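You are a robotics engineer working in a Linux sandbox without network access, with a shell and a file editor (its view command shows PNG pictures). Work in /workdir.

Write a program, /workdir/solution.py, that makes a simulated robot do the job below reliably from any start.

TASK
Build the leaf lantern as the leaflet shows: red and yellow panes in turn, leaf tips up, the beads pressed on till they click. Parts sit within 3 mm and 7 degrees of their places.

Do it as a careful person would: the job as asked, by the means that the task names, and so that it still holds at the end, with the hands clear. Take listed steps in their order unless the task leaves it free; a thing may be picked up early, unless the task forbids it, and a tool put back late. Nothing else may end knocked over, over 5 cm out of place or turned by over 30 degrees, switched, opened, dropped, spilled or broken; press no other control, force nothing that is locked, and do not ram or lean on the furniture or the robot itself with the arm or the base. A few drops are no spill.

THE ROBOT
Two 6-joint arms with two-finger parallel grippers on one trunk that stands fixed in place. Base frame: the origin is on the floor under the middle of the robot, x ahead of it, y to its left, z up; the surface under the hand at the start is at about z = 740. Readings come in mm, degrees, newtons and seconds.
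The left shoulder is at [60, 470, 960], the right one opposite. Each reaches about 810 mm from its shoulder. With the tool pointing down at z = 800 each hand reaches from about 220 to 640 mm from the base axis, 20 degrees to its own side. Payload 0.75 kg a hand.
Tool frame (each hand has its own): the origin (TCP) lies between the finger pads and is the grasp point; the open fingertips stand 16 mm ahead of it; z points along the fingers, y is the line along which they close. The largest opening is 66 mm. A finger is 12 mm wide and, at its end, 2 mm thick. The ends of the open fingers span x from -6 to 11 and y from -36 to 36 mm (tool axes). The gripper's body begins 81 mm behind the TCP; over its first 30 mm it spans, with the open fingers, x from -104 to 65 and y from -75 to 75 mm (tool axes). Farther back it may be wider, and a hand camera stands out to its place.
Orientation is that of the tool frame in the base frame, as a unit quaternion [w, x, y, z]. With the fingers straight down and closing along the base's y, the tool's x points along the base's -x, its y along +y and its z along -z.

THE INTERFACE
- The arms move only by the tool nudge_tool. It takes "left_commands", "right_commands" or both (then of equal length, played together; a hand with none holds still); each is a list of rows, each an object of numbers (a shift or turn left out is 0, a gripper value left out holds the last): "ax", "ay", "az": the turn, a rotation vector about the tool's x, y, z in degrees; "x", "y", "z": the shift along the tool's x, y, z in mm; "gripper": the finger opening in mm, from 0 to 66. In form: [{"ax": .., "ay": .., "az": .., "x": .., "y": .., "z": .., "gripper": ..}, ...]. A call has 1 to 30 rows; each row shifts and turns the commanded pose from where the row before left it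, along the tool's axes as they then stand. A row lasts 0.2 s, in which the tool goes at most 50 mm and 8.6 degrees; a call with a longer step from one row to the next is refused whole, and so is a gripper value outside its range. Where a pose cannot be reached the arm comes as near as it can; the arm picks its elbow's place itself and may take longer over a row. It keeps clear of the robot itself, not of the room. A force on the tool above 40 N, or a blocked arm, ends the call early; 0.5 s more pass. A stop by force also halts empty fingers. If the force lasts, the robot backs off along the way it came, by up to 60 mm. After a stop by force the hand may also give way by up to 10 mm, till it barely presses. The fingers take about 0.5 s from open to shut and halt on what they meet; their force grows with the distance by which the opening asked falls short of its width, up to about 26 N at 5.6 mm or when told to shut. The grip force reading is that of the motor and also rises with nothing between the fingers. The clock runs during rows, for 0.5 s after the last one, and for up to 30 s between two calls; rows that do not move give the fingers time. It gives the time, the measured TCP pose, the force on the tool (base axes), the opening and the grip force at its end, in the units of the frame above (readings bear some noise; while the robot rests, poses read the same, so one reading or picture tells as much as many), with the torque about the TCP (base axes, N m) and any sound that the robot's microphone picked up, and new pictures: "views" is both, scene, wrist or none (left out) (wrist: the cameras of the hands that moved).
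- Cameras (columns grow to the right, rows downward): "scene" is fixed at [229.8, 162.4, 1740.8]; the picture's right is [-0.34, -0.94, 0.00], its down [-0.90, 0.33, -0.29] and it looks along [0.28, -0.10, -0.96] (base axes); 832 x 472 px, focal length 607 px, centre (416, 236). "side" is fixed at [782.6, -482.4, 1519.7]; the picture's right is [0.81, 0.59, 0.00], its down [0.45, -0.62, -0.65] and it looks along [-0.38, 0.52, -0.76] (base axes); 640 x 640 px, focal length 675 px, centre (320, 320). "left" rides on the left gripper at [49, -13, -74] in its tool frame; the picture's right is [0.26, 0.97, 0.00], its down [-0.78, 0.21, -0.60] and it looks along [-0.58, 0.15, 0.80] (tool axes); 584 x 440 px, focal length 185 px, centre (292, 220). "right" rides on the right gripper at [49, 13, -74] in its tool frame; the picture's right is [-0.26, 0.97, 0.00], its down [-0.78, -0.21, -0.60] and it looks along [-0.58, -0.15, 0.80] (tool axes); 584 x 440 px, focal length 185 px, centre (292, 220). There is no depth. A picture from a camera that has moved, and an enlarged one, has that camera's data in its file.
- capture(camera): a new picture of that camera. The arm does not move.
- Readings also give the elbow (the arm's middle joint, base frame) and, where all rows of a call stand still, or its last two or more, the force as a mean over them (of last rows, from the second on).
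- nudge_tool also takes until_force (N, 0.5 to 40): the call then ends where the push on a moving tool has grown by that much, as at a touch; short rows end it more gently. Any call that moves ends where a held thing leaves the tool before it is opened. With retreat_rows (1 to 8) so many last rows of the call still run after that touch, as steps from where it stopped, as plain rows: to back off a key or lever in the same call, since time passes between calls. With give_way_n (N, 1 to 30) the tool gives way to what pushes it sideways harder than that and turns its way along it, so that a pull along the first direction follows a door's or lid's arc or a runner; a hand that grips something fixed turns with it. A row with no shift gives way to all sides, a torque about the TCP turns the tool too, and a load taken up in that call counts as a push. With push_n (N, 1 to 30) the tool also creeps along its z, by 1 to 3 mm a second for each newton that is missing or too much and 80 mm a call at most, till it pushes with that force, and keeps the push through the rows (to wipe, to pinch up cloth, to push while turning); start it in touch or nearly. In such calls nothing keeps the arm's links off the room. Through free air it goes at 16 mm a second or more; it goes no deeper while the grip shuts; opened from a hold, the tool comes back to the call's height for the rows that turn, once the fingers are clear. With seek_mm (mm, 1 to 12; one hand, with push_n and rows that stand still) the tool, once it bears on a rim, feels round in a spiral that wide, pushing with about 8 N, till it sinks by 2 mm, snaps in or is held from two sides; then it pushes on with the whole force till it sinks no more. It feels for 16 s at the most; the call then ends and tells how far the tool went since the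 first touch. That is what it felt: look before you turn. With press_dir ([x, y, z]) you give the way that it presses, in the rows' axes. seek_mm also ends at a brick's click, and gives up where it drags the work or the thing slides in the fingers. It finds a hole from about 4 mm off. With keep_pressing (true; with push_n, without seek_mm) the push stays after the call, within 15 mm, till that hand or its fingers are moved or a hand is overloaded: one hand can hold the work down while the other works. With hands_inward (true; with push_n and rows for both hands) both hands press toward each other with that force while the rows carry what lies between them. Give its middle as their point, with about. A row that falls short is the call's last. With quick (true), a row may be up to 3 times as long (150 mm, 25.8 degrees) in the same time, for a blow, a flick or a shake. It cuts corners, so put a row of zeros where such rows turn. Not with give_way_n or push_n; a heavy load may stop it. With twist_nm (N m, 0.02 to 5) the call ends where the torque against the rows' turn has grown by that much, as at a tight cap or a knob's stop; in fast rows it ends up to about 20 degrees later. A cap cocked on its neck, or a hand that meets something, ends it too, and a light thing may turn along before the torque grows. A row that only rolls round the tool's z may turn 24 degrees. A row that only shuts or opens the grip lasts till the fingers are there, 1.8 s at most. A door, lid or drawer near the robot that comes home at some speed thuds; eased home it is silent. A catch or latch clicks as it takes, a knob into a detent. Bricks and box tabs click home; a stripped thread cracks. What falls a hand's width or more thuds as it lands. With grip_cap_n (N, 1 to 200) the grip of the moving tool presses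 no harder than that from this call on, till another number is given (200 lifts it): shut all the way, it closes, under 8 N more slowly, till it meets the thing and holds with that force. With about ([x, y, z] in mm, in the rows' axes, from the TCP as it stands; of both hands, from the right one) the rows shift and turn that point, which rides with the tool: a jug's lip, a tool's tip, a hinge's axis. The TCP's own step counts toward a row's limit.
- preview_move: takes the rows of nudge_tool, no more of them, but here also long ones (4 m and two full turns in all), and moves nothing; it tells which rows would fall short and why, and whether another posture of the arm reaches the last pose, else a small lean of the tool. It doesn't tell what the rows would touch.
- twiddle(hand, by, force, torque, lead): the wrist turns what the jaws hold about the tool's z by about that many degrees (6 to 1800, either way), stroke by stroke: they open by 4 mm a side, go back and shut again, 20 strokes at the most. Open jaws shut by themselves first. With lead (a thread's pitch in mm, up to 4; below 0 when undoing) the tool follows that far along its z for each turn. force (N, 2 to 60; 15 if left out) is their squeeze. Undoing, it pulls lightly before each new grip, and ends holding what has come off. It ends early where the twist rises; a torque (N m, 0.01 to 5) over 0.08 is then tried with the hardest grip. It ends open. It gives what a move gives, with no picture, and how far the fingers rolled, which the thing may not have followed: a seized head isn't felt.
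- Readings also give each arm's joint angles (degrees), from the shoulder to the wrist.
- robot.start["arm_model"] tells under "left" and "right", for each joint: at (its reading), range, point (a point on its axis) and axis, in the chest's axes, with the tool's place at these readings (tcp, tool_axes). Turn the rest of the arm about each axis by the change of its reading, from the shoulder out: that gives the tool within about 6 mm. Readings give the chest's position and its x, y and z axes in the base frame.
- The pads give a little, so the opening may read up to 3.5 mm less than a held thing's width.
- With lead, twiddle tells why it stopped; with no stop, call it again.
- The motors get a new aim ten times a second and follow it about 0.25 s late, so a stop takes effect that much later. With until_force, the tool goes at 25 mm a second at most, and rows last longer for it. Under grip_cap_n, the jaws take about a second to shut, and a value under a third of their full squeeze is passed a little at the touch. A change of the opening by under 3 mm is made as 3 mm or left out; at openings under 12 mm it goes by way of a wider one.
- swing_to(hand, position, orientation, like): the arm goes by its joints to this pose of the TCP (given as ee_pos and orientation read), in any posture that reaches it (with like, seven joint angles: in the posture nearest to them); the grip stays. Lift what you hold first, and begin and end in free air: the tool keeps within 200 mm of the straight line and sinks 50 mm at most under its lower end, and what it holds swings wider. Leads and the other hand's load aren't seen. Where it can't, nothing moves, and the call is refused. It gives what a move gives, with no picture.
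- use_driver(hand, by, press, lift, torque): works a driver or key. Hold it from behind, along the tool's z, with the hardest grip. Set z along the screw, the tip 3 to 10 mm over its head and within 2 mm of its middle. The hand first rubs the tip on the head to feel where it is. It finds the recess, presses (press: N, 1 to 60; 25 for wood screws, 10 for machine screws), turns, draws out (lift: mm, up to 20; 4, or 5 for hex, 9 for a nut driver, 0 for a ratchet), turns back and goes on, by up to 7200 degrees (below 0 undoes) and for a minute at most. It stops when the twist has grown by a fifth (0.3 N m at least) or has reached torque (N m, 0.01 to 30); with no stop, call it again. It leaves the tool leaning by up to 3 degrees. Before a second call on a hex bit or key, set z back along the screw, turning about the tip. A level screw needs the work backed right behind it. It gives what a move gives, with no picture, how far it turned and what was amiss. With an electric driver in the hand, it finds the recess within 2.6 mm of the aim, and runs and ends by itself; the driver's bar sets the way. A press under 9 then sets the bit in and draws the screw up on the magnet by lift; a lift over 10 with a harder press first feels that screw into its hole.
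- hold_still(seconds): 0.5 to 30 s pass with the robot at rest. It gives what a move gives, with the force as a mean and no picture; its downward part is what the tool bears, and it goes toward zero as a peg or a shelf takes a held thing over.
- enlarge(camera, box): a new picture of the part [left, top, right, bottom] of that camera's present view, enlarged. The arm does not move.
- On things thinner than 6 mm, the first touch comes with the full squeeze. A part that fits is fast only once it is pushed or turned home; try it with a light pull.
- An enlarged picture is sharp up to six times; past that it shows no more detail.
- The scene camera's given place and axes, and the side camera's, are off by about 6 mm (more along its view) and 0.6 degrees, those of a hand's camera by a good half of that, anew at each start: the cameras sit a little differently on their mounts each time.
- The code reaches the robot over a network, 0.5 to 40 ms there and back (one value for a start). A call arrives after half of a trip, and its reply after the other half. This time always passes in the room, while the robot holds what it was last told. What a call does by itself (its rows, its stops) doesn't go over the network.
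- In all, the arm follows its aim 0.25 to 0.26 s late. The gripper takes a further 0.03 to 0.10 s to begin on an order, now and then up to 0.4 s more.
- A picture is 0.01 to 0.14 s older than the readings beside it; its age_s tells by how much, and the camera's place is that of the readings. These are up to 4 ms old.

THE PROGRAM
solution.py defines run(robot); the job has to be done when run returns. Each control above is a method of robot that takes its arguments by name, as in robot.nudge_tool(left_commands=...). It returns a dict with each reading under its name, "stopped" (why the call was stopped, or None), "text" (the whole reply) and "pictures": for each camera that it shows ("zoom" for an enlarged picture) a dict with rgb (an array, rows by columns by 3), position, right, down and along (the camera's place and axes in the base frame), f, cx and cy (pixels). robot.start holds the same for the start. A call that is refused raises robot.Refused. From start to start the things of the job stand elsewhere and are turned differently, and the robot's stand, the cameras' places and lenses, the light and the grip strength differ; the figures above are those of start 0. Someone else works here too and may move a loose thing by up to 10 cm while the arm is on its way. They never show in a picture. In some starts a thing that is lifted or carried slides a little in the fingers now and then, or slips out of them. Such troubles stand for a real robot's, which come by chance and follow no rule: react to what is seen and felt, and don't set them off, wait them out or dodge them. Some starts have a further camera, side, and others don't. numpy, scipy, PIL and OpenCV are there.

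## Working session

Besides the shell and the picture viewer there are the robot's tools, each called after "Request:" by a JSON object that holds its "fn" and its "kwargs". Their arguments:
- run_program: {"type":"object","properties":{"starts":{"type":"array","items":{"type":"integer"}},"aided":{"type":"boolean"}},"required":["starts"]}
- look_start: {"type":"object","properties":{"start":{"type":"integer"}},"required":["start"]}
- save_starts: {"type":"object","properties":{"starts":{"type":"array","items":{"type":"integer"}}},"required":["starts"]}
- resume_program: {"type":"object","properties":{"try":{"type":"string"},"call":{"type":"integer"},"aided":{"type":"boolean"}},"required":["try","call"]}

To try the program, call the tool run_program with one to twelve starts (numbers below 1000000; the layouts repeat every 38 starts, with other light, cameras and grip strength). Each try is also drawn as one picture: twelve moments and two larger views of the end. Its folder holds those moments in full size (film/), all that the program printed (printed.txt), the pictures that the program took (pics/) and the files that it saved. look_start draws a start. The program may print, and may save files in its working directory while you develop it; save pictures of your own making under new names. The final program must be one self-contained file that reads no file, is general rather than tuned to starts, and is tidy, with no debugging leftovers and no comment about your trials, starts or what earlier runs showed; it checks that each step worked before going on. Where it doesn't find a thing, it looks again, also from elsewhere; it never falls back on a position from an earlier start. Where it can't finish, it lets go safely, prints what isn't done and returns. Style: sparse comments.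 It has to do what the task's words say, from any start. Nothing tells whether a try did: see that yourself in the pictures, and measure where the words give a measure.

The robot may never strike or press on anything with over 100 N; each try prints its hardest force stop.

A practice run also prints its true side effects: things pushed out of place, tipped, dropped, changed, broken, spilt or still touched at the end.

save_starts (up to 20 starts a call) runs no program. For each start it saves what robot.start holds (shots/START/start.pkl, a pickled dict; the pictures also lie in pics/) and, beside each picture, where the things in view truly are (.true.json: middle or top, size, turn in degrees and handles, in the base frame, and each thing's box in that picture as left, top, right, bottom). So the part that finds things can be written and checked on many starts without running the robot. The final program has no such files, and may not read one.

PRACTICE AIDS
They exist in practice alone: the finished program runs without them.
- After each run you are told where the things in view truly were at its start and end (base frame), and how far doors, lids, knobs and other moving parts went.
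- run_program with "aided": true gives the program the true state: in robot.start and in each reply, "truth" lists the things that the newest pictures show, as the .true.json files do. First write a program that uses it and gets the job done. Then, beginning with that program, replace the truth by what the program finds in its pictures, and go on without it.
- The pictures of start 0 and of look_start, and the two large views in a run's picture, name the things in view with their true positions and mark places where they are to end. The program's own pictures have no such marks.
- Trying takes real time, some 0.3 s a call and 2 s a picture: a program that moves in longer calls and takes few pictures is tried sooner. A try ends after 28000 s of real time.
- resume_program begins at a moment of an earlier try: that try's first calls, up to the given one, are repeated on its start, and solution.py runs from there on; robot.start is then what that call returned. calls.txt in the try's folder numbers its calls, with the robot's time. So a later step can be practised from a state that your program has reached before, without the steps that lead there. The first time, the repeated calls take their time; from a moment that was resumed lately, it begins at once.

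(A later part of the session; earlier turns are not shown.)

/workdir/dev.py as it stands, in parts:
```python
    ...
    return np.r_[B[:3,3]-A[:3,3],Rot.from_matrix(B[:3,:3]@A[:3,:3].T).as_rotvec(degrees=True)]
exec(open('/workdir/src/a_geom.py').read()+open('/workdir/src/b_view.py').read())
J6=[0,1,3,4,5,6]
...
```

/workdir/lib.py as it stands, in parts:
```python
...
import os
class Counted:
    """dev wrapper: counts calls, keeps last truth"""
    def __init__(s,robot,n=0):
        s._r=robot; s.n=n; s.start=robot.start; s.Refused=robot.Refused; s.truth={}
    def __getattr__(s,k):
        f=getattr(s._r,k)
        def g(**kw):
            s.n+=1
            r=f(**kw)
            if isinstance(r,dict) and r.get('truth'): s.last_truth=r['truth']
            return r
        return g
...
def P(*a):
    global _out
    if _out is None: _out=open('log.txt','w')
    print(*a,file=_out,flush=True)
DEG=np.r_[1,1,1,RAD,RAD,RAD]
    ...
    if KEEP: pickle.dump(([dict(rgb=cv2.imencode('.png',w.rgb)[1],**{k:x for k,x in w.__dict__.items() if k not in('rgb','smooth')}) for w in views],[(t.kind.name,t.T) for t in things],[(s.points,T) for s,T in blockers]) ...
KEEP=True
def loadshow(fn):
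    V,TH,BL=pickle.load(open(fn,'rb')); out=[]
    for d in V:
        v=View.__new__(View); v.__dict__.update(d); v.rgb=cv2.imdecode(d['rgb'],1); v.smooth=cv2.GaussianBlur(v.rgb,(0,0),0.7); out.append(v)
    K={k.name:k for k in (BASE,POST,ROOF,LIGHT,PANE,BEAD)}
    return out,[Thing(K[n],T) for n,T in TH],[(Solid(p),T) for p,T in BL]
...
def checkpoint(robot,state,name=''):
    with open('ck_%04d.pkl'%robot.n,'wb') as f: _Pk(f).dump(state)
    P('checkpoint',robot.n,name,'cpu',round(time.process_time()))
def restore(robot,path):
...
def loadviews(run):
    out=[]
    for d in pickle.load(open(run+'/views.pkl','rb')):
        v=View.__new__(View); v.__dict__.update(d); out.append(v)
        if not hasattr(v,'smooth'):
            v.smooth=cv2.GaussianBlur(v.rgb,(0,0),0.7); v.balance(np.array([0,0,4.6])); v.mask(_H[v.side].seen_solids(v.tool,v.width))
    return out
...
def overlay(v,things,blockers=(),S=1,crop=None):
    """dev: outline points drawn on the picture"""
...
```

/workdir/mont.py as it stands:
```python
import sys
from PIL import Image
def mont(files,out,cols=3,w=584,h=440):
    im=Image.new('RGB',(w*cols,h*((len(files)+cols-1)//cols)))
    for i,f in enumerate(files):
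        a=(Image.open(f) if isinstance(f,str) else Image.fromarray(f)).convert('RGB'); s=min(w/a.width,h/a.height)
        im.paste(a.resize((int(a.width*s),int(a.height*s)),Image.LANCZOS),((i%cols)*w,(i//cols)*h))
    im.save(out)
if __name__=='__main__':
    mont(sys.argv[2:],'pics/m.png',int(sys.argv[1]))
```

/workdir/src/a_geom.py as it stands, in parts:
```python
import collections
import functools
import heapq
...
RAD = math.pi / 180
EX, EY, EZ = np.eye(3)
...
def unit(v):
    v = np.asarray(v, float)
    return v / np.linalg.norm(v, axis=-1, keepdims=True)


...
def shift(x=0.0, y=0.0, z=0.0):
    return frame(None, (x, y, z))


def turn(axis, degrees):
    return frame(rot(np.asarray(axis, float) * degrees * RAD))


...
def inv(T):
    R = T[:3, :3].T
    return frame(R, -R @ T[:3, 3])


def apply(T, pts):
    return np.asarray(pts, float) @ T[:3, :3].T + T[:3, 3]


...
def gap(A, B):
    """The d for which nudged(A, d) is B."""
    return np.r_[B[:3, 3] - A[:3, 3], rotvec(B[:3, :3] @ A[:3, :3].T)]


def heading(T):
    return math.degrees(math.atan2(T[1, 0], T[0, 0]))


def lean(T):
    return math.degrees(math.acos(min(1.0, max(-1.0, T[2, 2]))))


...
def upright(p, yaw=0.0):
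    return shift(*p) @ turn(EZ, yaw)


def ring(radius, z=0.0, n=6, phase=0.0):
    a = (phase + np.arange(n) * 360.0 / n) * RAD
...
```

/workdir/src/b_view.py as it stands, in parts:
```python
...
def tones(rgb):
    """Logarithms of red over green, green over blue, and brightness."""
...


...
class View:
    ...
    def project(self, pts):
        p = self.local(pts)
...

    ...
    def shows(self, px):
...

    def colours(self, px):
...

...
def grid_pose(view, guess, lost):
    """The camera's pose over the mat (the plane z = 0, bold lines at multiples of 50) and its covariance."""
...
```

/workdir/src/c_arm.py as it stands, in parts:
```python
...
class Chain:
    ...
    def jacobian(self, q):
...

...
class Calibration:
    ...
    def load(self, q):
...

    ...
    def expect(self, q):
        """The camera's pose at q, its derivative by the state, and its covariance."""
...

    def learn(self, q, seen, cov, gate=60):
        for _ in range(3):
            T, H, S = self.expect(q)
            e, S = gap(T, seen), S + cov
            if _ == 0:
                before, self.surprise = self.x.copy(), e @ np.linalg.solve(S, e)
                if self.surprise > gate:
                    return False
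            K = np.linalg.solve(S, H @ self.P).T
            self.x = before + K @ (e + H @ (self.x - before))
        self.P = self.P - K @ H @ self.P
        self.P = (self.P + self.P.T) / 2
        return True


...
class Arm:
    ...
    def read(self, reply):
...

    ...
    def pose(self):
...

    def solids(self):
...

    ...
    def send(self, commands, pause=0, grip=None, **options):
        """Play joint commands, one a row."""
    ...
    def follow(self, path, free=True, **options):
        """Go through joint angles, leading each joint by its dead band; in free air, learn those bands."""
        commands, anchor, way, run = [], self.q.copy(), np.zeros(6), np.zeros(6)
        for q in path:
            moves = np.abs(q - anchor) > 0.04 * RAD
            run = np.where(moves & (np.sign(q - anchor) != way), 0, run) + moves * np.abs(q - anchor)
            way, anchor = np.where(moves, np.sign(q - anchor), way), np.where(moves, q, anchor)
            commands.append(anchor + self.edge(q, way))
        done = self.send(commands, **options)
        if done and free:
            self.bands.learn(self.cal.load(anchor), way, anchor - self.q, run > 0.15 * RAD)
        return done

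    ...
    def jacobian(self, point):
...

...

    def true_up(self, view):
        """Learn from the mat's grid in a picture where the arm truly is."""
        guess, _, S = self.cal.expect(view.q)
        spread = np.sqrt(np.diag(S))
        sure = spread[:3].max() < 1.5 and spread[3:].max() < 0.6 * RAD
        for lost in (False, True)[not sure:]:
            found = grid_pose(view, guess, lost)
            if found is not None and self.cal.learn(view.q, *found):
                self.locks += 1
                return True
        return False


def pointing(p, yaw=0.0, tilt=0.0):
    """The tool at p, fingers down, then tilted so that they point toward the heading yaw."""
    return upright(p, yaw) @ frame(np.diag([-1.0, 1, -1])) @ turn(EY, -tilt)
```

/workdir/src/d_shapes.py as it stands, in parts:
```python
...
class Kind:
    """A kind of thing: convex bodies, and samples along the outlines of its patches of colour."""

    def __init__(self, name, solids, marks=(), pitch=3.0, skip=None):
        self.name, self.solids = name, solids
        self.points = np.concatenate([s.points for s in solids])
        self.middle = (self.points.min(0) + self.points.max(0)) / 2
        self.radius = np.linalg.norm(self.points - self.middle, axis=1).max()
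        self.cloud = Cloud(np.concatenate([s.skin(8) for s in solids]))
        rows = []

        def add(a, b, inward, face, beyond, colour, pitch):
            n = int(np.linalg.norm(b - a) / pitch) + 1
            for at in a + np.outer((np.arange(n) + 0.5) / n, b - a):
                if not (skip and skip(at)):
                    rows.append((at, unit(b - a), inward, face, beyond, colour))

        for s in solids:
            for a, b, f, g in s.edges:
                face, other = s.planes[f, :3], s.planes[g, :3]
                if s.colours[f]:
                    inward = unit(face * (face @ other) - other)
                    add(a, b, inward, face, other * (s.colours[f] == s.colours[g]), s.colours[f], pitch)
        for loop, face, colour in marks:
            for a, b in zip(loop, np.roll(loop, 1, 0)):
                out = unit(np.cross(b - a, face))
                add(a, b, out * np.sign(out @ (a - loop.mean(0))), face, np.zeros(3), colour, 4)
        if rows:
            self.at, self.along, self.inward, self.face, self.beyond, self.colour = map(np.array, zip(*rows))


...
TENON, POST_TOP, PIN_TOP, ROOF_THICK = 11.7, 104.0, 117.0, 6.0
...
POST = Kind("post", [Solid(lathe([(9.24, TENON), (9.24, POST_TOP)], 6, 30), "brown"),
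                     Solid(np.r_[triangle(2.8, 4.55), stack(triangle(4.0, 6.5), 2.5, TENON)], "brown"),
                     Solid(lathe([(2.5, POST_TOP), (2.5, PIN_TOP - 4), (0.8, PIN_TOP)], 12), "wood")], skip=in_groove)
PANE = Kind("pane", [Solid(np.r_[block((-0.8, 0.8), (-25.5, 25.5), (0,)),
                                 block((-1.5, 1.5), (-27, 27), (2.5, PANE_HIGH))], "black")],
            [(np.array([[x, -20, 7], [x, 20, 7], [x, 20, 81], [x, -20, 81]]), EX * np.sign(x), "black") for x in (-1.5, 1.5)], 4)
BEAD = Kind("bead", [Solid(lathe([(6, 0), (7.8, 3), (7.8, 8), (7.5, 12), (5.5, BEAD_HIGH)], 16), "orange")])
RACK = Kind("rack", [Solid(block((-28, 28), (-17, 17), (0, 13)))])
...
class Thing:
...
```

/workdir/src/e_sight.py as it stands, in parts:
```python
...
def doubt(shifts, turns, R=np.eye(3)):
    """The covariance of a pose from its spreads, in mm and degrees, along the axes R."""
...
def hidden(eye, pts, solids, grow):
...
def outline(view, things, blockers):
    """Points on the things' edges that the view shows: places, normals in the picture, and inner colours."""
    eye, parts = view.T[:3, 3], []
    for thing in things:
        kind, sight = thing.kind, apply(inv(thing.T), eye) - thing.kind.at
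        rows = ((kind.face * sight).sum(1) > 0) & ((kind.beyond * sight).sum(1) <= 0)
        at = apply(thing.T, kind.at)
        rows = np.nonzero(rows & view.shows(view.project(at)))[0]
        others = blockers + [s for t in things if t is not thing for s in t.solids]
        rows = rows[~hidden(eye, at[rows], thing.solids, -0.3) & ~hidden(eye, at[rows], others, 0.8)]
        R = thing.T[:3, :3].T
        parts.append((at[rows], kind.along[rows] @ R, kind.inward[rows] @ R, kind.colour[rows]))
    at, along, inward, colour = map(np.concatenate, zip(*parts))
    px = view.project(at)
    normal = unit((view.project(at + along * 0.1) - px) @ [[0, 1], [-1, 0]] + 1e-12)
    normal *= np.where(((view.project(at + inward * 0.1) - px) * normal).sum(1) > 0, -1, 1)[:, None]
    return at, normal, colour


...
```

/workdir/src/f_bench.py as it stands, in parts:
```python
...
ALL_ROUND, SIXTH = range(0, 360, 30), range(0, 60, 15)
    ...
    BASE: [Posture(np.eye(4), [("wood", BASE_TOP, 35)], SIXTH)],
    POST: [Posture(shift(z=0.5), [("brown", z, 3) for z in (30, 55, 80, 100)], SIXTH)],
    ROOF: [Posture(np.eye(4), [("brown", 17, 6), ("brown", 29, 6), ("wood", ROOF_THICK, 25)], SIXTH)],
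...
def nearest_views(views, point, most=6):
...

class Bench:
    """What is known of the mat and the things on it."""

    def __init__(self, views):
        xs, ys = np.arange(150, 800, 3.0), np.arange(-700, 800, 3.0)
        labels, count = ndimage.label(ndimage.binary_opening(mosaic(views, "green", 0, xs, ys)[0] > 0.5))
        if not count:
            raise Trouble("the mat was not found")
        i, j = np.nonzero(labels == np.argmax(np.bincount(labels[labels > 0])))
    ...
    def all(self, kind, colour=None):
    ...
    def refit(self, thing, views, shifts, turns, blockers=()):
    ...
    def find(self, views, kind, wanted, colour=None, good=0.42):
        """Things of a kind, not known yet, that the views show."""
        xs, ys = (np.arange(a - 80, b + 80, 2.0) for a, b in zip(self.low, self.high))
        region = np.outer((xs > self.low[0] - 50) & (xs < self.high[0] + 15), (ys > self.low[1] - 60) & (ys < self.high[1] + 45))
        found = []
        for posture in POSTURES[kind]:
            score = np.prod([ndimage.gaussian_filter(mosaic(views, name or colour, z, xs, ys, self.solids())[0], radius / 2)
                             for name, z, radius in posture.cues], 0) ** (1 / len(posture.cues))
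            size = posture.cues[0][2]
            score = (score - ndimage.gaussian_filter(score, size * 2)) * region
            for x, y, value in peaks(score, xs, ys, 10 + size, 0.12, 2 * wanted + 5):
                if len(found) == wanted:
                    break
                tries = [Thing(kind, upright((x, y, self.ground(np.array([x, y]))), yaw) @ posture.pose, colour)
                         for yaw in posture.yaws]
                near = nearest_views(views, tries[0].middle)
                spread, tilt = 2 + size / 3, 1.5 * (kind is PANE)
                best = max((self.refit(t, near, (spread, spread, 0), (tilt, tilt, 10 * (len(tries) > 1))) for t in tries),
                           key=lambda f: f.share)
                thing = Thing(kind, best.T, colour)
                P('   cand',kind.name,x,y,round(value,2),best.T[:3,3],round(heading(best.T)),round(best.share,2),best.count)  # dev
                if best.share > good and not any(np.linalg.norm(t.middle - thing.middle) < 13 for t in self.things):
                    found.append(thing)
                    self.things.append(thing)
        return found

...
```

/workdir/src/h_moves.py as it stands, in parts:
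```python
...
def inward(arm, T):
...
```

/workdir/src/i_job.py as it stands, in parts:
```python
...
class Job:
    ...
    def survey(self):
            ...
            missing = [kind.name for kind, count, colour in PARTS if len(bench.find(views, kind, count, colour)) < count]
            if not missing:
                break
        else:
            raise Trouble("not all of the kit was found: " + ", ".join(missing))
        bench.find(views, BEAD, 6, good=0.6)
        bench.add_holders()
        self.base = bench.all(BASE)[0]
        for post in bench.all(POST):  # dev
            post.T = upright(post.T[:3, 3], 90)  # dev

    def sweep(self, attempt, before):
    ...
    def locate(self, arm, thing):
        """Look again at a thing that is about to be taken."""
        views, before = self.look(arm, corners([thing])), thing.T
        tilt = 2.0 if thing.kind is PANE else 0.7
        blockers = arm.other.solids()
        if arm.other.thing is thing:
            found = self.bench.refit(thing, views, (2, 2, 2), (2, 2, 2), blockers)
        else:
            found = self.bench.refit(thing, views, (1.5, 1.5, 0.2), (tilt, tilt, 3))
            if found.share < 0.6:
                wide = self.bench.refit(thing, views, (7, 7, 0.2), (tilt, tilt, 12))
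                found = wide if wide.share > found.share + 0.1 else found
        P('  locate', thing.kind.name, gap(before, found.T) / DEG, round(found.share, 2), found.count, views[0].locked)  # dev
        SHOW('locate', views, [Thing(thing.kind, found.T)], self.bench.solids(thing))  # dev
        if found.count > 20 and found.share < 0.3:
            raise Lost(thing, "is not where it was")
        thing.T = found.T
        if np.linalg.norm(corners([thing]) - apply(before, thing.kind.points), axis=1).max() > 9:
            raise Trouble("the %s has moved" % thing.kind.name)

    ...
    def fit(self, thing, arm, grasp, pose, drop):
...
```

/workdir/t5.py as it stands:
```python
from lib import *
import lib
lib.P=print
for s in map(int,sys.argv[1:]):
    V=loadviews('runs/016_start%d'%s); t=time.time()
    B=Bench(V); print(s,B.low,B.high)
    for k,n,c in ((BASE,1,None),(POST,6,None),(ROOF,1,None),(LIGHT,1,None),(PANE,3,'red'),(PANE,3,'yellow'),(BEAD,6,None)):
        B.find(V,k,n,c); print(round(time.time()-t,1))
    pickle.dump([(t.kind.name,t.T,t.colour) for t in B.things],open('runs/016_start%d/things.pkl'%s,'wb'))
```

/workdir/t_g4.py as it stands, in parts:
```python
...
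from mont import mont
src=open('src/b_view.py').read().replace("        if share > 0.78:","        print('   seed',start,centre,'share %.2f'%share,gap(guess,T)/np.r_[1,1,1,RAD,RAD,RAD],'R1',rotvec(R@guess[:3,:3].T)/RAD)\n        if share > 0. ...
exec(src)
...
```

```bash
cd /workdir; grep -v -e cand -e '^    #' runs/017_start4/log.txt | cut -c1-170 | head -60; echo ...; grep -v -e cand runs/017_start4/log.txt | cut -c1-200 | tail -62
```

```text
checkpoint 37 survey cpu 13
tea light 0 from [300.15 204.52   0.  ] 0.4 [('take', 'left', 38, 0, 0), ('fit', 'left', 38, 0, 0)]
  locate tea light [ 0.58 -0.44  0.14 -0.25 -0.37  0.26] 0.93 96 True
  locate tea light [ 0.24 -0.09  0.1  -0.16 -0.45  0.24] 0.8 96 True
  grip left 35.9 1.03 [-0.75  0.59 -0.3  -0.29 -0.14  0.04]
  hold tea light [-0.13  0.22 -0.7  -0.03 -0.45  0.01] 0.46 0.46 65 [0.41 0.25 0.83 1.07 1.01 0.98]
  hold tea light [ 0.08 -0.03 -0.2  -0.03 -0.12 -0.02] 0.62 0.62 65 [0.38 0.23 0.77 1.01 0.95 0.97]
  lantern [-0.02 -0.11  0.01  0.    0.   -0.  ] 1.0 106 True
  hold tea light [ 0.04 -0.01 -0.17 -0.03  0.1  -0.04] 0.6 0.6 65 [0.37 0.22 0.76 1.01 0.92 0.97]
  lantern [-0.02  0.07  0.03  0.    0.    0.02] 1.0 104 True
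  hover [ 0.03  0.23  7.31  0.11  0.3  -0.04] 0.51
  probe [ 0.85 -0.18  0.44 -0.04 -0.18  0.01] [ 0.8 -0.5  1.8]
  hold tea light [ 0.05 -0.02 -0.14 -0.02  0.19 -0.05] 0.65 0.65 65 [0.37 0.22 0.75 0.98 0.9  0.97]
  lantern [-0.01 -0.02  0.02  0.    0.    0.01] 1.0 98 True
  seen [ 0.44  0.32  0.75  0.25 -0.02  0.06]
  home [ 0.45  0.07 -0.95 -0.03  0.03  0.01] [ 6.4 -6.6 -1.8] 0
  check [-0.15  0.57 -0.36  0.28 -0.18 -0.03] 1.0 96
checkpoint 68 tea light 0 cpu 15
post 5 from [560.38 380.5    0.5 ] 0.9 [('take', 'left', 16, 15, 0), ('fit', 'left', 16, 15, 0)]
  locate post [-0.66 -0.35 -0.03 -0.03 -0.12 -0.08] 0.75 188 True
  locate post [-0.12  0.01 -0.01  0.02  0.03  0.59] 0.74 184 True
  grip left 14.8 0.91 [-0.08 -0.74  0.68  0.08  0.14 -0.18]
  hold post [-0.47  0.14 -0.16  0.36 -0.99 -0.15] 0.65 0.65 150 [0.76 0.19 0.57 0.19 0.46 0.81]
  hold post [ 0.03  0.07 -0.23  0.06 -0.12  0.23] 0.71 0.67 105 [0.54 0.64 0.66 0.42 0.39 0.81]
  lantern [ 0.04  0.16  0.02 -0.   -0.   -0.1 ] 0.92 111 True
  hold post [-0.16 -0.02 -0.32 -0.09  0.31  0.37] 0.69 0.65 104 [0.54 0.64 0.68 0.45 0.41 0.81]
  lantern [ 0.03  0.12  0.03 -0.   -0.   -0.03] 0.92 110 True
  hover [ 0.42 -0.01 17.92  0.21  0.08 -0.02] 2.69
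  probe [ 0.9  -0.52 10.47 -0.19 -0.33  0.13] [ 6.6 -5.3  1.2]
  hold post [-0.1   0.06 -0.18 -0.03  0.24  0.09] 0.7 0.62 104 [0.55 0.64 0.67 0.44 0.41 0.82]
  lantern [-0.17 -0.05  0.02 -0.01 -0.   -0.03] 0.91 103 True
  seen [ 0.91  0.37 10.36  0.18 -0.28  0.06]
  hold post [-0.01 -0.08  0.13 -0.22 -0.59  0.29] 0.68 0.68 103 [0.55 0.65 0.68 0.45 0.41 0.82]
  lantern [-0.08  0.36  0.01 -0.   -0.    0.22] 0.92 110 True
  hover [-0.87  1.84 11.38 -0.49  0.26  0.21] 4.53
  probe [ 2.96 -1.27 10.73 -0.69 -0.63  0.26] [-8.   6.4  3.2]
  hold post [ 0.08  0.07 -0.16 -0.1   1.24  0.06] 0.7 0.7 104 [0.55 0.64 0.67 0.44 0.4  0.81]
  lantern [-0.1  -0.12  0.03 -0.01 -0.    0.02] 0.91 106 True
  seen [ 2.37  0.71 10.88  0.51 -0.19  0.18]
  hold post [-0.3   0.01 -0.08  0.01 -0.87  0.08] 0.67 0.62 102 [0.56 0.65 0.68 0.45 0.41 0.82]
  lantern [-0.68  1.16  0.   -0.01 -0.    0.67] 0.9 106 True
  hover [-0.63  0.75 14.2  -0.64 -0.1   0.06] 0.93
  probe [ 0.79 -0.66  6.79 -0.48 -0.27 -0.02] [-5.5  4.3 -0.5]
  hold post [-0.02  0.   -0.2   0.01 -0.23  0.02] 0.74 0.74 98 [0.56 0.65 0.68 0.45 0.42 0.82]
  lantern [ 0.03  0.12  0.02 -0.01 -0.    0.08] 0.89 101 True
  seen [ 0.83 -0.64  6.49 -0.59 -0.37 -0.11]
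  home [ 0.7  -1.02  2.01 -0.35 -0.11 -0.22] [-7.4  5.4  0.5] 0
  check [-0.09  0.17 -1.01 -0.36 -0.28  0.49] 0.72 184
checkpoint 125 post 5 cpu 18
post 0 from [560.36 325.37   0.5 ] 0.7 [('take', 'left', 16, 15, 0), ('fit', 'left', 16, 15, 0)]
  locate post [-0.62 -0.18 -0.01  0.02 -0.07  0.13] 0.75 184 True
  locate post [-0.12 -0.04 -0.01 -0.02  0.03  0.47] 0.74 184 True
  grip left 14.8 0.42 [-0.48  0.49 -0.27 -0.37 -0.21  0.03]
  hold post [-0.09  0.17  0.14 -0.32 -1.35  0.36] 0.65 0.65 149 [0.76 0.18 0.59 0.19 0.47 0.8 ]
  hold post [ 0.12 -0.02 -0.14  0.08 -0.1   0.22] 0.71 0.71 104 [0.8  0.25 0.69 0.24 0.54 0.79]
  lantern [-0.08  0.37  0.03  0.   -0.01 -0.09] 0.86 190 True
  hold post [ 0.06 -0.06  0.01  0.02  0.01  0.08] 0.71 0.72 104 [0.8  0.25 0.69 0.24 0.54 0.8 ]
  lantern [-0.07  0.01  0.02 -0.   -0.   -0.  ] 0.91 158 True
  hover [-0.19  0.18 15.24  0.05 -0.   -0.23] 0.58
  probe [ 0.59 -0.22  4.06 -0.18 -0.16  0.14] [0.1 0.2 1.2]
...
    #71
  seen [ 0.03  0.32  1.82 -0.56 -0.19  0.45]
  home [ 0.31 -0.33  0.18 -0.41 -0.04  0.19] [-5.   4.8  1.5] 0
  check [-0.08  0.38 -0.78 -0.15 -0.16  0.99] 0.74 184
    #72
checkpoint 290 post 2 cpu 27
post 3 from [480.52 325.57   0.5 ] 0.1 [('take', 'left', 16, 0, 0), ('fit', 'left', 16, 0, 0)]
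  locate post [-0.64 -0.38 -0.01 -0.    0.11  0.23] 0.86 188 True
    #73
  locate post [ 0.04 -0.09 -0.   -0.01 -0.08  0.03] 0.72 186 True
    #74
  grip left 14.8 0.5 [ 0.73  0.11 -0.1  -0.23  0.45  0.05]
  hold post [-0.01  0.13 -0.27  0.09 -0.73  0.17] 0.6 0.6 140 [0.59 0.25 0.73 0.24 0.36 0.84]
    #75
  hold post [-0.06  0.05 -0.41 -0.    0.14  0.17] 0.7 0.7 107 [0.48 0.43 0.77 0.31 0.38 0.82]
    #76
  lantern [-0.22 -0.14  0.    0.01 -0.   -0.22] 0.8 393 True
    #77
  hold post [ 0.14  0.04  0.13  0.02 -0.11  0.06] 0.75 0.74 108 [0.47 0.42 0.75 0.29 0.36 0.82]
    #78
  lantern [ 0.02  0.03  0.04  0.01 -0.    0.  ] 0.8 379 True
    #79
  hover [-0.57  0.35 14.11 -0.43 -0.06 -0.06] 1.47
  probe [ 0.95 -1.06  3.31 -0.18 -0.02 -0.04] [-5.9  5.2 -0.3]
  hold post [ 0.04 -0.02 -0.05  0.01  0.12  0.05] 0.76 0.76 101 [0.48 0.44 0.78 0.32 0.38 0.83]
    #80
  lantern [-0.01  0.03 -0.03  0.01 -0.01  0.01] 0.81 351 True
    #81
  seen [ 0.73 -0.23  3.39  0.01  0.09 -0.05]
  home [ 0.17 -0.86 -0.35 -0.09 -0.02 -0.09] [ 3.  -4.6  0.4] 0
  check [-0.23  0.07 -0.81 -0.02 -0.    0.95] 0.76 188
    #82
checkpoint 328 post 3 cpu 30
pane 4 from [ 449.79 -214.87    0.03] 4.6 [('take', 'right', 3, 42, 0), ('fit', 'right', 3, 42, 32)]
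  locate pane [ 0.21 -0.45  0.   -0.8  -0.33  0.8 ] 0.45 212 True
    #83
  locate pane [ 3.36  0.07 -0.03  0.42 -0.11 -7.96] 0.59 212 True
    #84
  grip right 2.7 0.86 [-0.8  -0.7   0.18  0.04 -0.14 -0.24]
  hold pane [ 0.08 -0.07 -0.56 -1.   -0.18 -2.25] 0.45 0.51 127 [0.3  0.91 1.14 1.05 0.36 0.39]
    #85
  hold pane [ -6.88  -0.39   0.35   0.97 -14.29  -1.56] 0.49 0.49 110 [2.42 1.16 4.05 0.81 2.43 1.21]
    #86
  lantern [-4.4  -3.64  0.02 -0.02 -0.02 -0.4 ] 0.65 392 False
    #87
Traceback (most recent call last):
  File "solution.py", line 11, in run
    k=job.hardest(kind,todo); todo.remove(k); job.fill(kind,k); checkpoint(robot,job,'%s %d'%(kind.name,k))
                                              ~~~~~~~~^^^^^^^^
  File "/workdir/src/i_job.py", line 303, in fill
    getattr(self, verb)(thing, *details[:4 if verb == "fit" else 3])
    ~~~~~~~~~~~~~~~~~~~^^^^^^^^^^^^^^^^^^^^^^^^^^^^^^^^^^^^^^^^^^^^^
  File "/workdir/src/i_job.py", line 260, in fit
    self.line(arm, tool(handling.entry + 4, aside), step=6)
    ~~~~~~~~~^^^^^^^^^^^^^^^^^^^^^^^^^^^^^^^^^^^^^^^^^^^^^^
  File "/workdir/src/i_job.py", line 49, in line
    self.moved(arm, arm.line(T, **options))
                    ~~~~~~~~^^^^^^^^^^^^^^
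  File "/workdir/src/c_arm.py", line 315, in line
    raise Trouble("no straight way for the %s arm" % self.side)
lib.Trouble: no straight way for the right arm
```

```bash
cd /workdir; python3 mont.py 3 runs/017_start4/show/08[2-7]*.jpg; tail -25 runs/017_start4/calls.txt | cut -c1-220; grep -c . runs/017_start4/calls.txt; ls runs/017_start4/pics/*.png | wc -l
```

```text
330 349.1 s nudge_tool
331 353.1 s nudge_tool
332 354.0 s nudge_tool
333 354.1 s capture
334 354.1 s enlarge
335 355.5 s nudge_tool
336 355.5 s capture
337 355.6 s enlarge
338 357.1 s nudge_tool
339 358.1 s nudge_tool
340 359.2 s nudge_tool
341 360.8 s nudge_tool
342 360.8 s capture
343 361.0 s enlarge
344 362.4 s nudge_tool
345 368.3 s nudge_tool
346 369.2 s nudge_tool
347 369.3 s capture
348 369.4 s enlarge
349 370.9 s nudge_tool
350 371.9 s nudge_tool
351 372.8 s nudge_tool
352 373.8 s nudge_tool
353 374.7 s nudge_tool
354 375.7 s nudge_tool
354
138
```

View /workdir/pics/m.png

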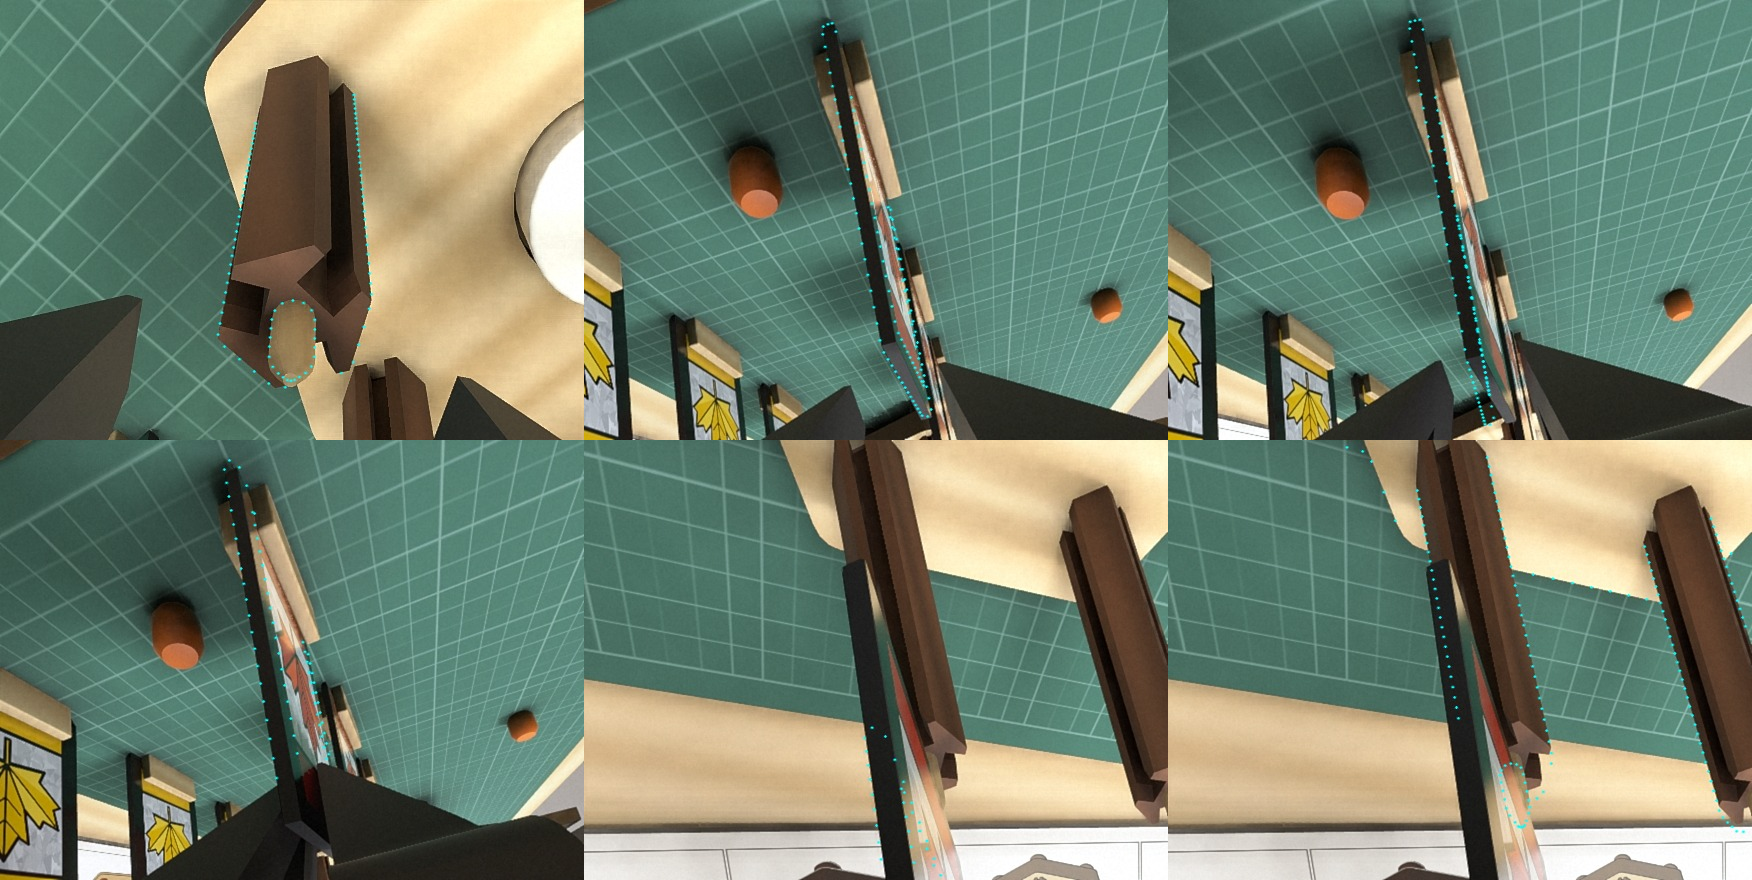

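```bash
cd /workdir; python3 - <<'E'
def sub(f,a,b,n=1):
    s=open(f).read(); assert a in s,(f,a); open(f,'w').write(s.replace(a,b,n))
sub('src/b_view.py','''    "dark":''','''    "any": lambda r, y, v: 0 * v + 0.6,
    "dark":''')
sub('src/d_shapes.py','pitch=3.0, skip=None):\n        self.name, self.solids = name, solids','pitch=3.0, skip=None, gloss=0.0):\n        self.name, self.solids, self.gloss = name, solids, gloss')
sub('src/d_shapes.py','for x in (-1.5, 1.5)], 4)','for x in (-1.5, 1.5)],\n            4, gloss=0.35)')
sub('src/d_shapes.py','''"""A kind of thing: convex bodies, and samples along the outlines of its patches of colour."""''','''"""A kind of thing: convex bodies, and samples along the outlines of its patches of colour.

    Faces that are seen at a slant whose sine is under gloss mirror their surroundings.
    """''')
sub('src/e_sight.py','''        kind, sight = thing.kind, apply(inv(thing.T), eye) - thing.kind.at
        rows = ((kind.face * sight).sum(1) > 0) & ((kind.beyond * sight).sum(1) <= 0)
''','''        kind, sight = thing.kind, unit(apply(inv(thing.T), eye) - thing.kind.at)
        facing = (kind.face * sight).sum(1)
        rows = (facing > 0) & ((kind.beyond * sight).sum(1) <= kind.gloss * (facing > kind.gloss))
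        colour = np.where(facing > kind.gloss, kind.colour, "any")
''')
sub('src/e_sight.py','kind.inward[rows] @ R, kind.colour[rows]))','kind.inward[rows] @ R, colour[rows]))')
sub('src/c_arm.py','''    def learn(self, q, seen, cov, gate=60):''','''    def loosen(self, at, shifts, degrees):
        """Allow for the mat having slid, and turned about a point."""
        root = np.zeros((32, 3))
        root[12, 0] = root[13, 1] = shifts
        root[12:18, 2] = np.r_[np.cross(EZ, self.x[12:15] - at), EZ] * degrees * RAD
        self.P = self.P + root @ root.T

    def learn(self, q, seen, cov, gate=60):''')
a=open('src/c_arm.py').read(); i=a.index('    def true_up'); j=a.index('def pointing')
open('src/c_arm.py','w').write(a[:i]+'''    def true_up(self, view):
        """Learn from the mat's grid in a picture where the arm truly is."""
        self.cal.loosen(self.pose[:3, 3], 0.03, 0.005)
        guess, _, S = self.cal.expect(view.q)
        spread = np.sqrt(np.diag(S))
        sure = spread[:3].max() < 1.5 and spread[3:].max() < 0.6 * RAD
        for lost in (False, True)[not sure:]:
            found = grid_pose(view, guess, lost)
            if found is not None and self.cal.learn(view.q, *found):
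                self.locks += 1
                return True
        if found is None or not sure:
            return False
        slid = copy.deepcopy(self.cal)
        slid.loosen(guess[:3, 3], 10, 1.5)
        P('  mat?', gap(guess, found[0]) / DEG, self.cal.surprise)  # dev
        if not slid.learn(view.q, *found, gate=25):
            return False
        self.other.cal.x[12:18] += slid.x[12:18] - self.cal.x[12:18]
        self.other.cal.loosen(guess[:3, 3], 0.5, 0.15)
        P('  MAT SLID', (slid.x[12:18] - self.cal.x[12:18]) / DEG)  # dev
        self.cal = slid
        return True


'''+a[j:])
sub('src/a_geom.py','import functools','import copy\nimport functools')
sub('src/c_arm.py','''        done = self.send(commands, **options)
''','''        q0, c0 = self.q.copy(), self.command.copy()  # dev
        done = self.send(commands, **options)
        MOVES.append((self.side, free, len(path), options.get('pause', 0), q0, c0, anchor, way, run, commands[-1], self.q.copy(), self.cal.load(anchor), self.jacobian(self.pose[:3, 3]), self.robot.n))  # dev
''')
sub('lib.py','KEEP=True','KEEP=True\nMOVES=[]')
sub('lib.py',"    P('checkpoint',robot.n,name,'cpu',round(time.process_time()))","    pickle.dump(MOVES,open('moves.pkl','wb')); P('checkpoint',robot.n,name,'cpu',round(time.process_time()),{k:(v[0],round(v[1]/v[0],2)) for k,v in TIMES.items()})")
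sub('lib.py',"            r=f(**kw)\n","            t=time.time(); r=f(**kw); x=TIMES.setdefault(k[:3],[0,0]); x[0]+=1; x[1]+=time.time()-t\n")
sub('lib.py','class Counted:','TIMES={}\nclass Counted:')
sub('src/i_job.py','''        tilt = 2.0 if thing.kind is PANE else 0.7
''','''        tilt, yaw = (1.5, 1) if thing.kind is PANE else (0.7, 3)
''')
sub('src/i_job.py','''(1.5, 1.5, 0.2), (tilt, tilt, 3))
            if found.share < 0.6:''','''(1.2, 1.2, 0.2), (tilt, tilt, yaw))
            if found.share < (0.4 if thing.kind is PANE else 0.6):''')
E
cat > t7.py <<'E'
from lib import *
from mont import mont
import glob
ims=[]
for n in (83,84,85):
    V,TH,BL=loadshow(glob.glob('runs/017_start4/show/%03d*.pkl'%n)[0])
    if n==83: T0=TH[0].T
    if n==84: TH[0].T=T0
    F=shift(*TH[0].middle)
    f=fit(TH,V,BL,F,doubt((1.2,1.2,.2 if n<85 else 1),(1.5,1.5,1 if n<85 else 2)))
    print(gap(F,f.T)/DEG,f.share,f.count,np.sqrt(np.diag(f.cov))/DEG)
    TH[0].T=f.T@inv(F)@TH[0].T; ims.append(overlay(V[-1],TH,BL,2,30))
mont(ims,'pics/m.png',3,400,800)
# post yaw from survey
for s in (4,7,8,11,15,16):
    V=loadviews('runs/016_start%d'%s); out=[]
    for n,T,c in pickle.load(open('runs/016_start%d/things.pkl'%s,'rb')):
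        if n!='post': continue
        pts=T[:3,3]+ring(6,POST_TOP,72); tot=np.zeros(72); W=0
        for v in nearest_views(V,pts.mean(0),8):
            px=v.project(pts); eye=v.T[:3,3]
            ok=v.shows(px)&~hidden(eye,pts,[(POST.solids[2],T)],0.7)
            if ok.mean()<0.6: continue
            c=tones(v.colours(px[None])[0]); d=np.minimum(np.linalg.norm(c-np.median(c[ok],0),axis=1),0.6); d=np.where(ok,d-d[ok].mean(),0)
            w=(v.f/np.linalg.norm(eye-pts.mean(0)))**2; tot+=w*d; W+=w
        z=(tot/W*np.exp(3j*np.arange(72)*5*RAD)).mean()
        out.append('%d(%.3f)'%((np.angle(z)/3/RAD-60)%120,abs(z)))
    print(s,out)
E
python3 t7.py
```

```text
[ 0.11  0.21  0.05 -0.27  0.16 -0.74] 0.5410946961946559 272 [0.09 0.48 0.2  0.92 0.15 0.18]
[ 0.11 -0.04  0.04  0.44  0.01 -1.02] 0.6100160925716734 260 [0.09 0.38 0.19 0.59 0.12 0.17]
[-0.22 -0.16  0.05  0.23 -0.06  0.36] 0.652896679750348 166 [0.19 0.71 0.92 1.22 0.4  0.25]
4 ['98(0.061)', '87(0.058)', '93(0.066)', '87(0.072)', '88(0.088)', '92(0.083)']
7 ['100(0.059)', '89(0.069)', '94(0.071)', '91(0.060)', '87(0.082)', '92(0.077)']
8 ['98(0.038)', '100(0.036)', '91(0.075)', '91(0.059)', '87(0.031)']
11 ['102(0.053)', '96(0.039)', '92(0.058)', '90(0.065)', '88(0.091)', '92(0.074)']
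15 ['101(0.059)', '92(0.083)', '92(0.079)', '73(0.039)', '87(0.087)', '88(0.068)']
16 ['94(0.037)', '101(0.038)', '90(0.077)', '93(0.057)', '91(0.043)', '95(0.037)']
```

View /workdir/pics/m.png

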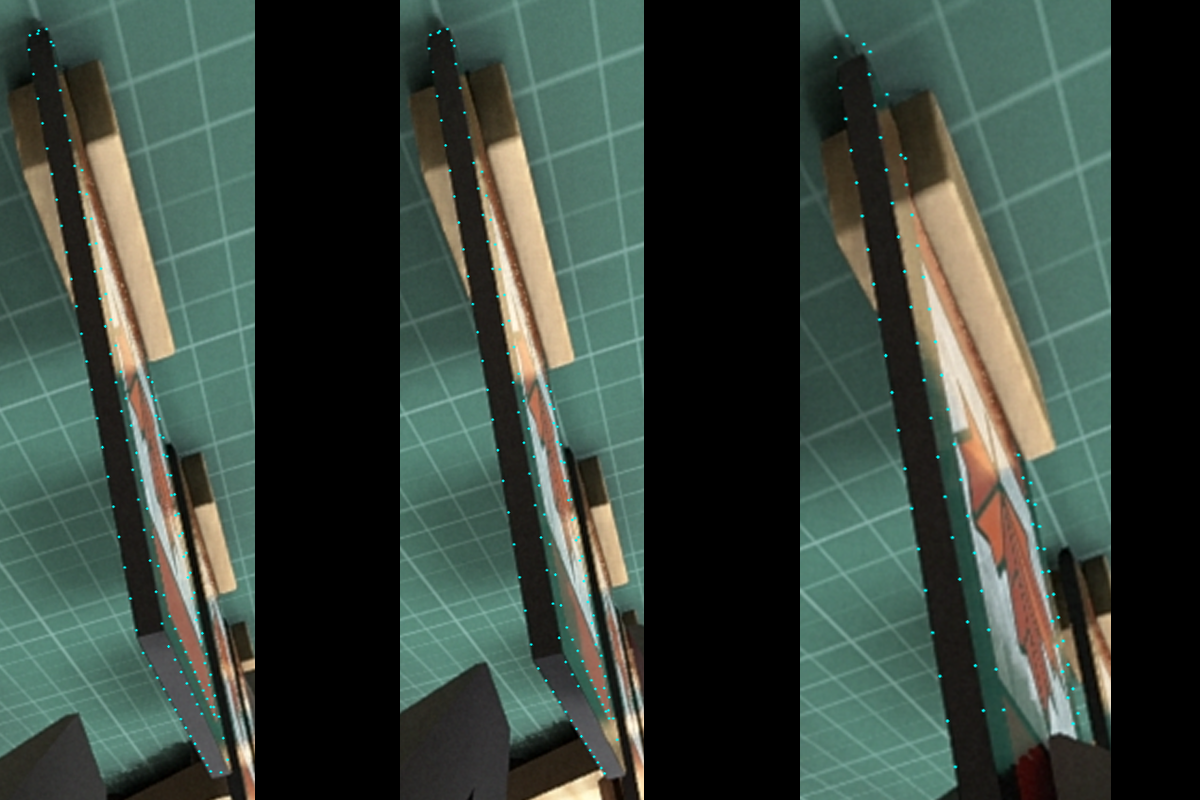

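```bash
cd /workdir; cat > sub.py <<'E'
def sub(f,a,b,n=1):
    f='/workdir/'+f; s=open(f).read(); assert a in s,(f,a); open(f,'w').write(s.replace(a,b,n))
def between(f,a,b,new):
    f='/workdir/'+f; s=open(f).read(); i=s.index(a); j=s.index(b,i) if b else len(s); open(f,'w').write(s[:i]+new+s[j:])
E
python3 - <<'E'
from sub import *
sub('src/d_shapes.py','np.zeros(3), colour, 4)','np.zeros(3), colour, pitch * 0.7)')
sub('src/d_shapes.py','''12), "wood")], skip=in_groove)''','''12), "wood")],
            [(apply(turn(EZ, a), [(3.6, -1.85, POST_TOP), (9, -1.85, POST_TOP), (9, 1.85, POST_TOP), (3.6, 1.85, POST_TOP)]),
              EZ, "brown") for a in (60, 180, 300)], skip=in_groove)''')
sub('src/f_bench.py','''class Bench:''','''def groove_heading(views, post):
    """A standing post's heading, from the three notches in its top."""
    pts, total = post.T[:3, 3] + ring(6, POST_TOP, 72), np.zeros(72)
    for view in nearest_views(views, pts.mean(0), 8):
        px, eye = view.project(pts), view.T[:3, 3]
        shown = view.shows(px) & ~hidden(eye, pts, post.solids[2:], 0.7)
        if shown.mean() > 0.6:
            tone = tones(view.colours(px[None])[0])
            odd = np.minimum(np.linalg.norm(tone - np.median(tone[shown], 0), axis=1), 0.6)
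            total += shown * (odd - odd[shown].mean()) * (view.f / np.linalg.norm(eye - pts[0])) ** 2
    return np.angle(total @ np.exp(15j * RAD * np.arange(72))) / 3 / RAD - 60


class Bench:''')
sub('src/f_bench.py','''                thing = Thing(kind, best.T, colour)
''','''                thing = Thing(kind, best.T, colour)
                if kind is POST and lean(thing.T) < 10:
                    thing.T = upright(thing.T[:3, 3], groove_heading(views, thing))
                    thing.T = self.refit(thing, near, (0.5, 0.5, 0), (0, 0, 7)).T
''')
sub('src/f_bench.py',"round(heading(best.T))","round(heading(thing.T))")
sub('src/f_bench.py','for z in (30, 55, 80, 100)], SIXTH)','for z in (30, 55, 80, 100)], (0, 30))')
sub('src/i_job.py','''        for post in bench.all(POST):  # dev
            post.T = upright(post.T[:3, 3], 90)  # dev
''','')
sub('src/i_job.py','else (0.7, 3)','else (0.7, 4)')
E
python3 t5.py 4 8 15 | grep -e 'cand post' | awk '{printf "%s %s | ", $(NF-2),$(NF-1)} END {print ""}'
```

```text
-28 0.62 | -30 0.62 | -29 0.62 | -28 0.64 | -32 0.62 | -30 0.6 | -21 0.57 | -28 0.55 | -28 0.56 | -30 0.54 | -27 0.46 | -30 0.54 | -24 0.65 | -30 0.59 | -29 0.61 | -46 0.6 | -32 0.57 | -31 0.61 | 
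```

Request:
{"fn": "run_program", "kwargs": {"starts": [4,8,9], "aided": true}}

```text
start 4: the program ran to its end; ended at 616 s after 579 calls; force stops 0; side effects: lantern pane1 is still touched; picture: runs/018_start4/film.png
truly, at the start (base frame, mm): lantern base middle [482.0, 90.0, 763.0], turned -90.0 degrees; electric tea light middle [312.0, 194.0, 768.0], turned -86.0 degrees; grooved post middle [492.0, 370.0, 809.0], turned -90.0 degrees; grooved post middle [492.0, 315.0, 809.0], turned -90.0 degrees; grooved post middle [492.0, 260.0, 809.0], turned -90.0 degrees; grooved post middle [572.0, 370.0, 809.0], turned -90.0 degrees; grooved post middle [572.0, 315.0, 809.0], turned -90.0 degrees; grooved post middle [572.0, 260.0, 809.0], turned -90.0 degrees; red leaf pane middle [463.0, -55.0, 793.0], turned -90.0 degrees; yellow leaf pane middle [568.0, -55.0, 793.0], turned -90.0 degrees; red leaf pane middle [463.0, -140.0, 793.0], turned -90.0 degrees; yellow leaf pane middle [568.0, -140.0, 793.0], turned -90.0 degrees; red leaf pane middle [463.0, -225.0, 793.0], turned -90.0 degrees; yellow leaf pane middle [568.0, -225.0, 793.0], turned -90.0 degrees; lantern roof middle [377.0, 310.0, 764.0], turned -90.0 degrees; wooden bead middle [358.0, -69.0, 757.0], turned 126.0 degrees
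truly, at the end (base frame, mm): lantern base middle [487.0, 89.0, 763.0], turned -91.0 degrees; electric tea light middle [486.0, 89.0, 791.0], turned -88.0 degrees; grooved post middle [489.0, 155.0, 824.0], turned -151.0 degrees; grooved post middle [433.0, 59.0, 824.0], turned -151.0 degrees; grooved post middle [434.0, 121.0, 824.0], turned -91.0 degrees; grooved post middle [540.0, 57.0, 824.0], turned -151.0 degrees; grooved post middle [541.0, 119.0, 824.0], turned -91.0 degrees; grooved post middle [486.0, 27.0, 824.0], turned -91.0 degrees; red leaf pane middle [464.0, -55.0, 793.0], turned -90.0 degrees; yellow leaf pane middle [460.0, 131.0, 918.0], turned -147.0 degrees; red leaf pane middle [482.0, 135.0, 803.0], turned 75.0 degrees; yellow leaf pane middle [459.0, 43.0, 822.0], turned -32.0 degrees; red leaf pane middle [513.0, 42.0, 822.0], turned -152.0 degrees; yellow leaf pane middle [541.0, 89.0, 822.0], turned -91.0 degrees; lantern roof middle [377.0, 310.0, 764.0], turned -90.0 degrees; wooden bead middle [358.0, -69.0, 757.0], turned 126.0 degrees

start 8: the program ran to its end; ended at 667 s after 599 calls; force stops 0; side effects: none; picture: runs/018_start8/film.png
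truly, at the start (base frame, mm): lantern base middle [532.0, -10.0, 763.0], turned -90.0 degrees; electric tea light middle [388.0, -106.0, 768.0], turned -16.0 degrees; grooved post middle [542.0, 270.0, 809.0], turned -90.0 degrees; grooved post middle [542.0, 215.0, 809.0], turned -90.0 degrees; grooved post middle [542.0, 160.0, 809.0], turned -90.0 degrees; grooved post middle [622.0, 270.0, 809.0], turned -90.0 degrees; grooved post middle [622.0, 215.0, 809.0], turned -90.0 degrees; grooved post middle [622.0, 160.0, 809.0], turned -90.0 degrees; red leaf pane middle [513.0, -155.0, 793.0], turned -90.0 degrees; yellow leaf pane middle [618.0, -155.0, 793.0], turned -90.0 degrees; red leaf pane middle [513.0, -240.0, 793.0], turned -90.0 degrees; yellow leaf pane middle [618.0, -240.0, 793.0], turned -90.0 degrees; red leaf pane middle [513.0, -325.0, 793.0], turned -90.0 degrees; yellow leaf pane middle [618.0, -325.0, 793.0], turned -90.0 degrees; lantern roof middle [397.0, 226.0, 764.0], turned -18.0 degrees; wooden bead middle [589.0, -228.0, 757.0], turned 91.0 degrees
truly, at the end (base frame, mm): lantern base middle [532.0, -10.0, 763.0], turned -90.0 degrees; electric tea light middle [532.0, -11.0, 791.0], turned 0.0 degrees; grooved post middle [586.0, -41.0, 824.0], turned -30.0 degrees; grooved post middle [478.0, -41.0, 824.0], turned -151.0 degrees; grooved post middle [478.0, 21.0, 824.0], turned -90.0 degrees; grooved post middle [585.0, 22.0, 824.0], turned -90.0 degrees; grooved post middle [532.0, -72.0, 824.0], turned -89.0 degrees; grooved post middle [532.0, 52.0, 824.0], turned -150.0 degrees; red leaf pane middle [558.0, 37.0, 822.0], turned -29.0 degrees; yellow leaf pane middle [505.0, -56.0, 822.0], turned -30.0 degrees; red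 leaf pane middle [478.0, -10.0, 822.0], turned -90.0 degrees; yellow leaf pane middle [504.0, 37.0, 822.0], turned -150.0 degrees; red leaf pane middle [559.0, -56.0, 822.0], turned 31.0 degrees; yellow leaf pane middle [586.0, -9.0, 822.0], turned -89.0 degrees; lantern roof middle [532.0, -10.0, 883.0], turned 91.0 degrees; wooden bead middle [589.0, -228.0, 757.0], turned 91.0 degrees

start 9: the program ran to its end; ended at 577 s after 562 calls; force stops 0; side effects: none; picture: runs/018_start9/film.png
truly, at the start (base frame, mm): lantern base middle [432.0, 40.0, 763.0], turned -90.0 degrees; electric tea light middle [282.0, 116.0, 768.0], turned 119.0 degrees; grooved post middle [442.0, 320.0, 809.0], turned -90.0 degrees; grooved post middle [442.0, 265.0, 809.0], turned -90.0 degrees; grooved post middle [442.0, 210.0, 809.0], turned -90.0 degrees; grooved post middle [522.0, 320.0, 809.0], turned -90.0 degrees; grooved post middle [522.0, 265.0, 809.0], turned -90.0 degrees; grooved post middle [522.0, 210.0, 809.0], turned -90.0 degrees; red leaf pane middle [413.0, -105.0, 793.0], turned -90.0 degrees; yellow leaf pane middle [518.0, -105.0, 793.0], turned -90.0 degrees; red leaf pane middle [413.0, -190.0, 793.0], turned -90.0 degrees; yellow leaf pane middle [518.0, -190.0, 793.0], turned -90.0 degrees; red leaf pane middle [413.0, -275.0, 793.0], turned -90.0 degrees; yellow leaf pane middle [518.0, -275.0, 793.0], turned -90.0 degrees; lantern roof middle [327.0, 260.0, 764.0], turned -90.0 degrees; wooden bead middle [457.0, -169.0, 757.0], turned -44.0 degrees
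truly, at the end (base frame, mm): lantern base middle [432.0, 40.0, 763.0], turned -91.0 degrees; electric tea light middle [431.0, 41.0, 791.0], turned 133.0 degrees; grooved post middle [433.0, 102.0, 824.0], turned -150.0 degrees; grooved post middle [379.0, 72.0, 824.0], turned -91.0 degrees; grooved post middle [486.0, 71.0, 824.0], turned -90.0 degrees; grooved post middle [486.0, 9.0, 824.0], turned -150.0 degrees; grooved post middle [378.0, 10.0, 824.0], turned -151.0 degrees; grooved post middle [431.0, -22.0, 824.0], turned -92.0 degrees; red leaf pane middle [459.0, -6.0, 822.0], turned -150.0 degrees; yellow leaf pane middle [406.0, 87.0, 822.0], turned -150.0 degrees; red leaf pane middle [378.0, 41.0, 822.0], turned -91.0 degrees; yellow leaf pane middle [405.0, -6.0, 822.0], turned -31.0 degrees; red leaf pane middle [460.0, 87.0, 822.0], turned 149.0 degrees; yellow leaf pane middle [486.0, 40.0, 822.0], turned -90.0 degrees; lantern roof middle [432.0, 40.0, 883.0], turned -91.0 degrees; wooden bead middle [457.0, -169.0, 757.0], turned -44.0 degrees
```

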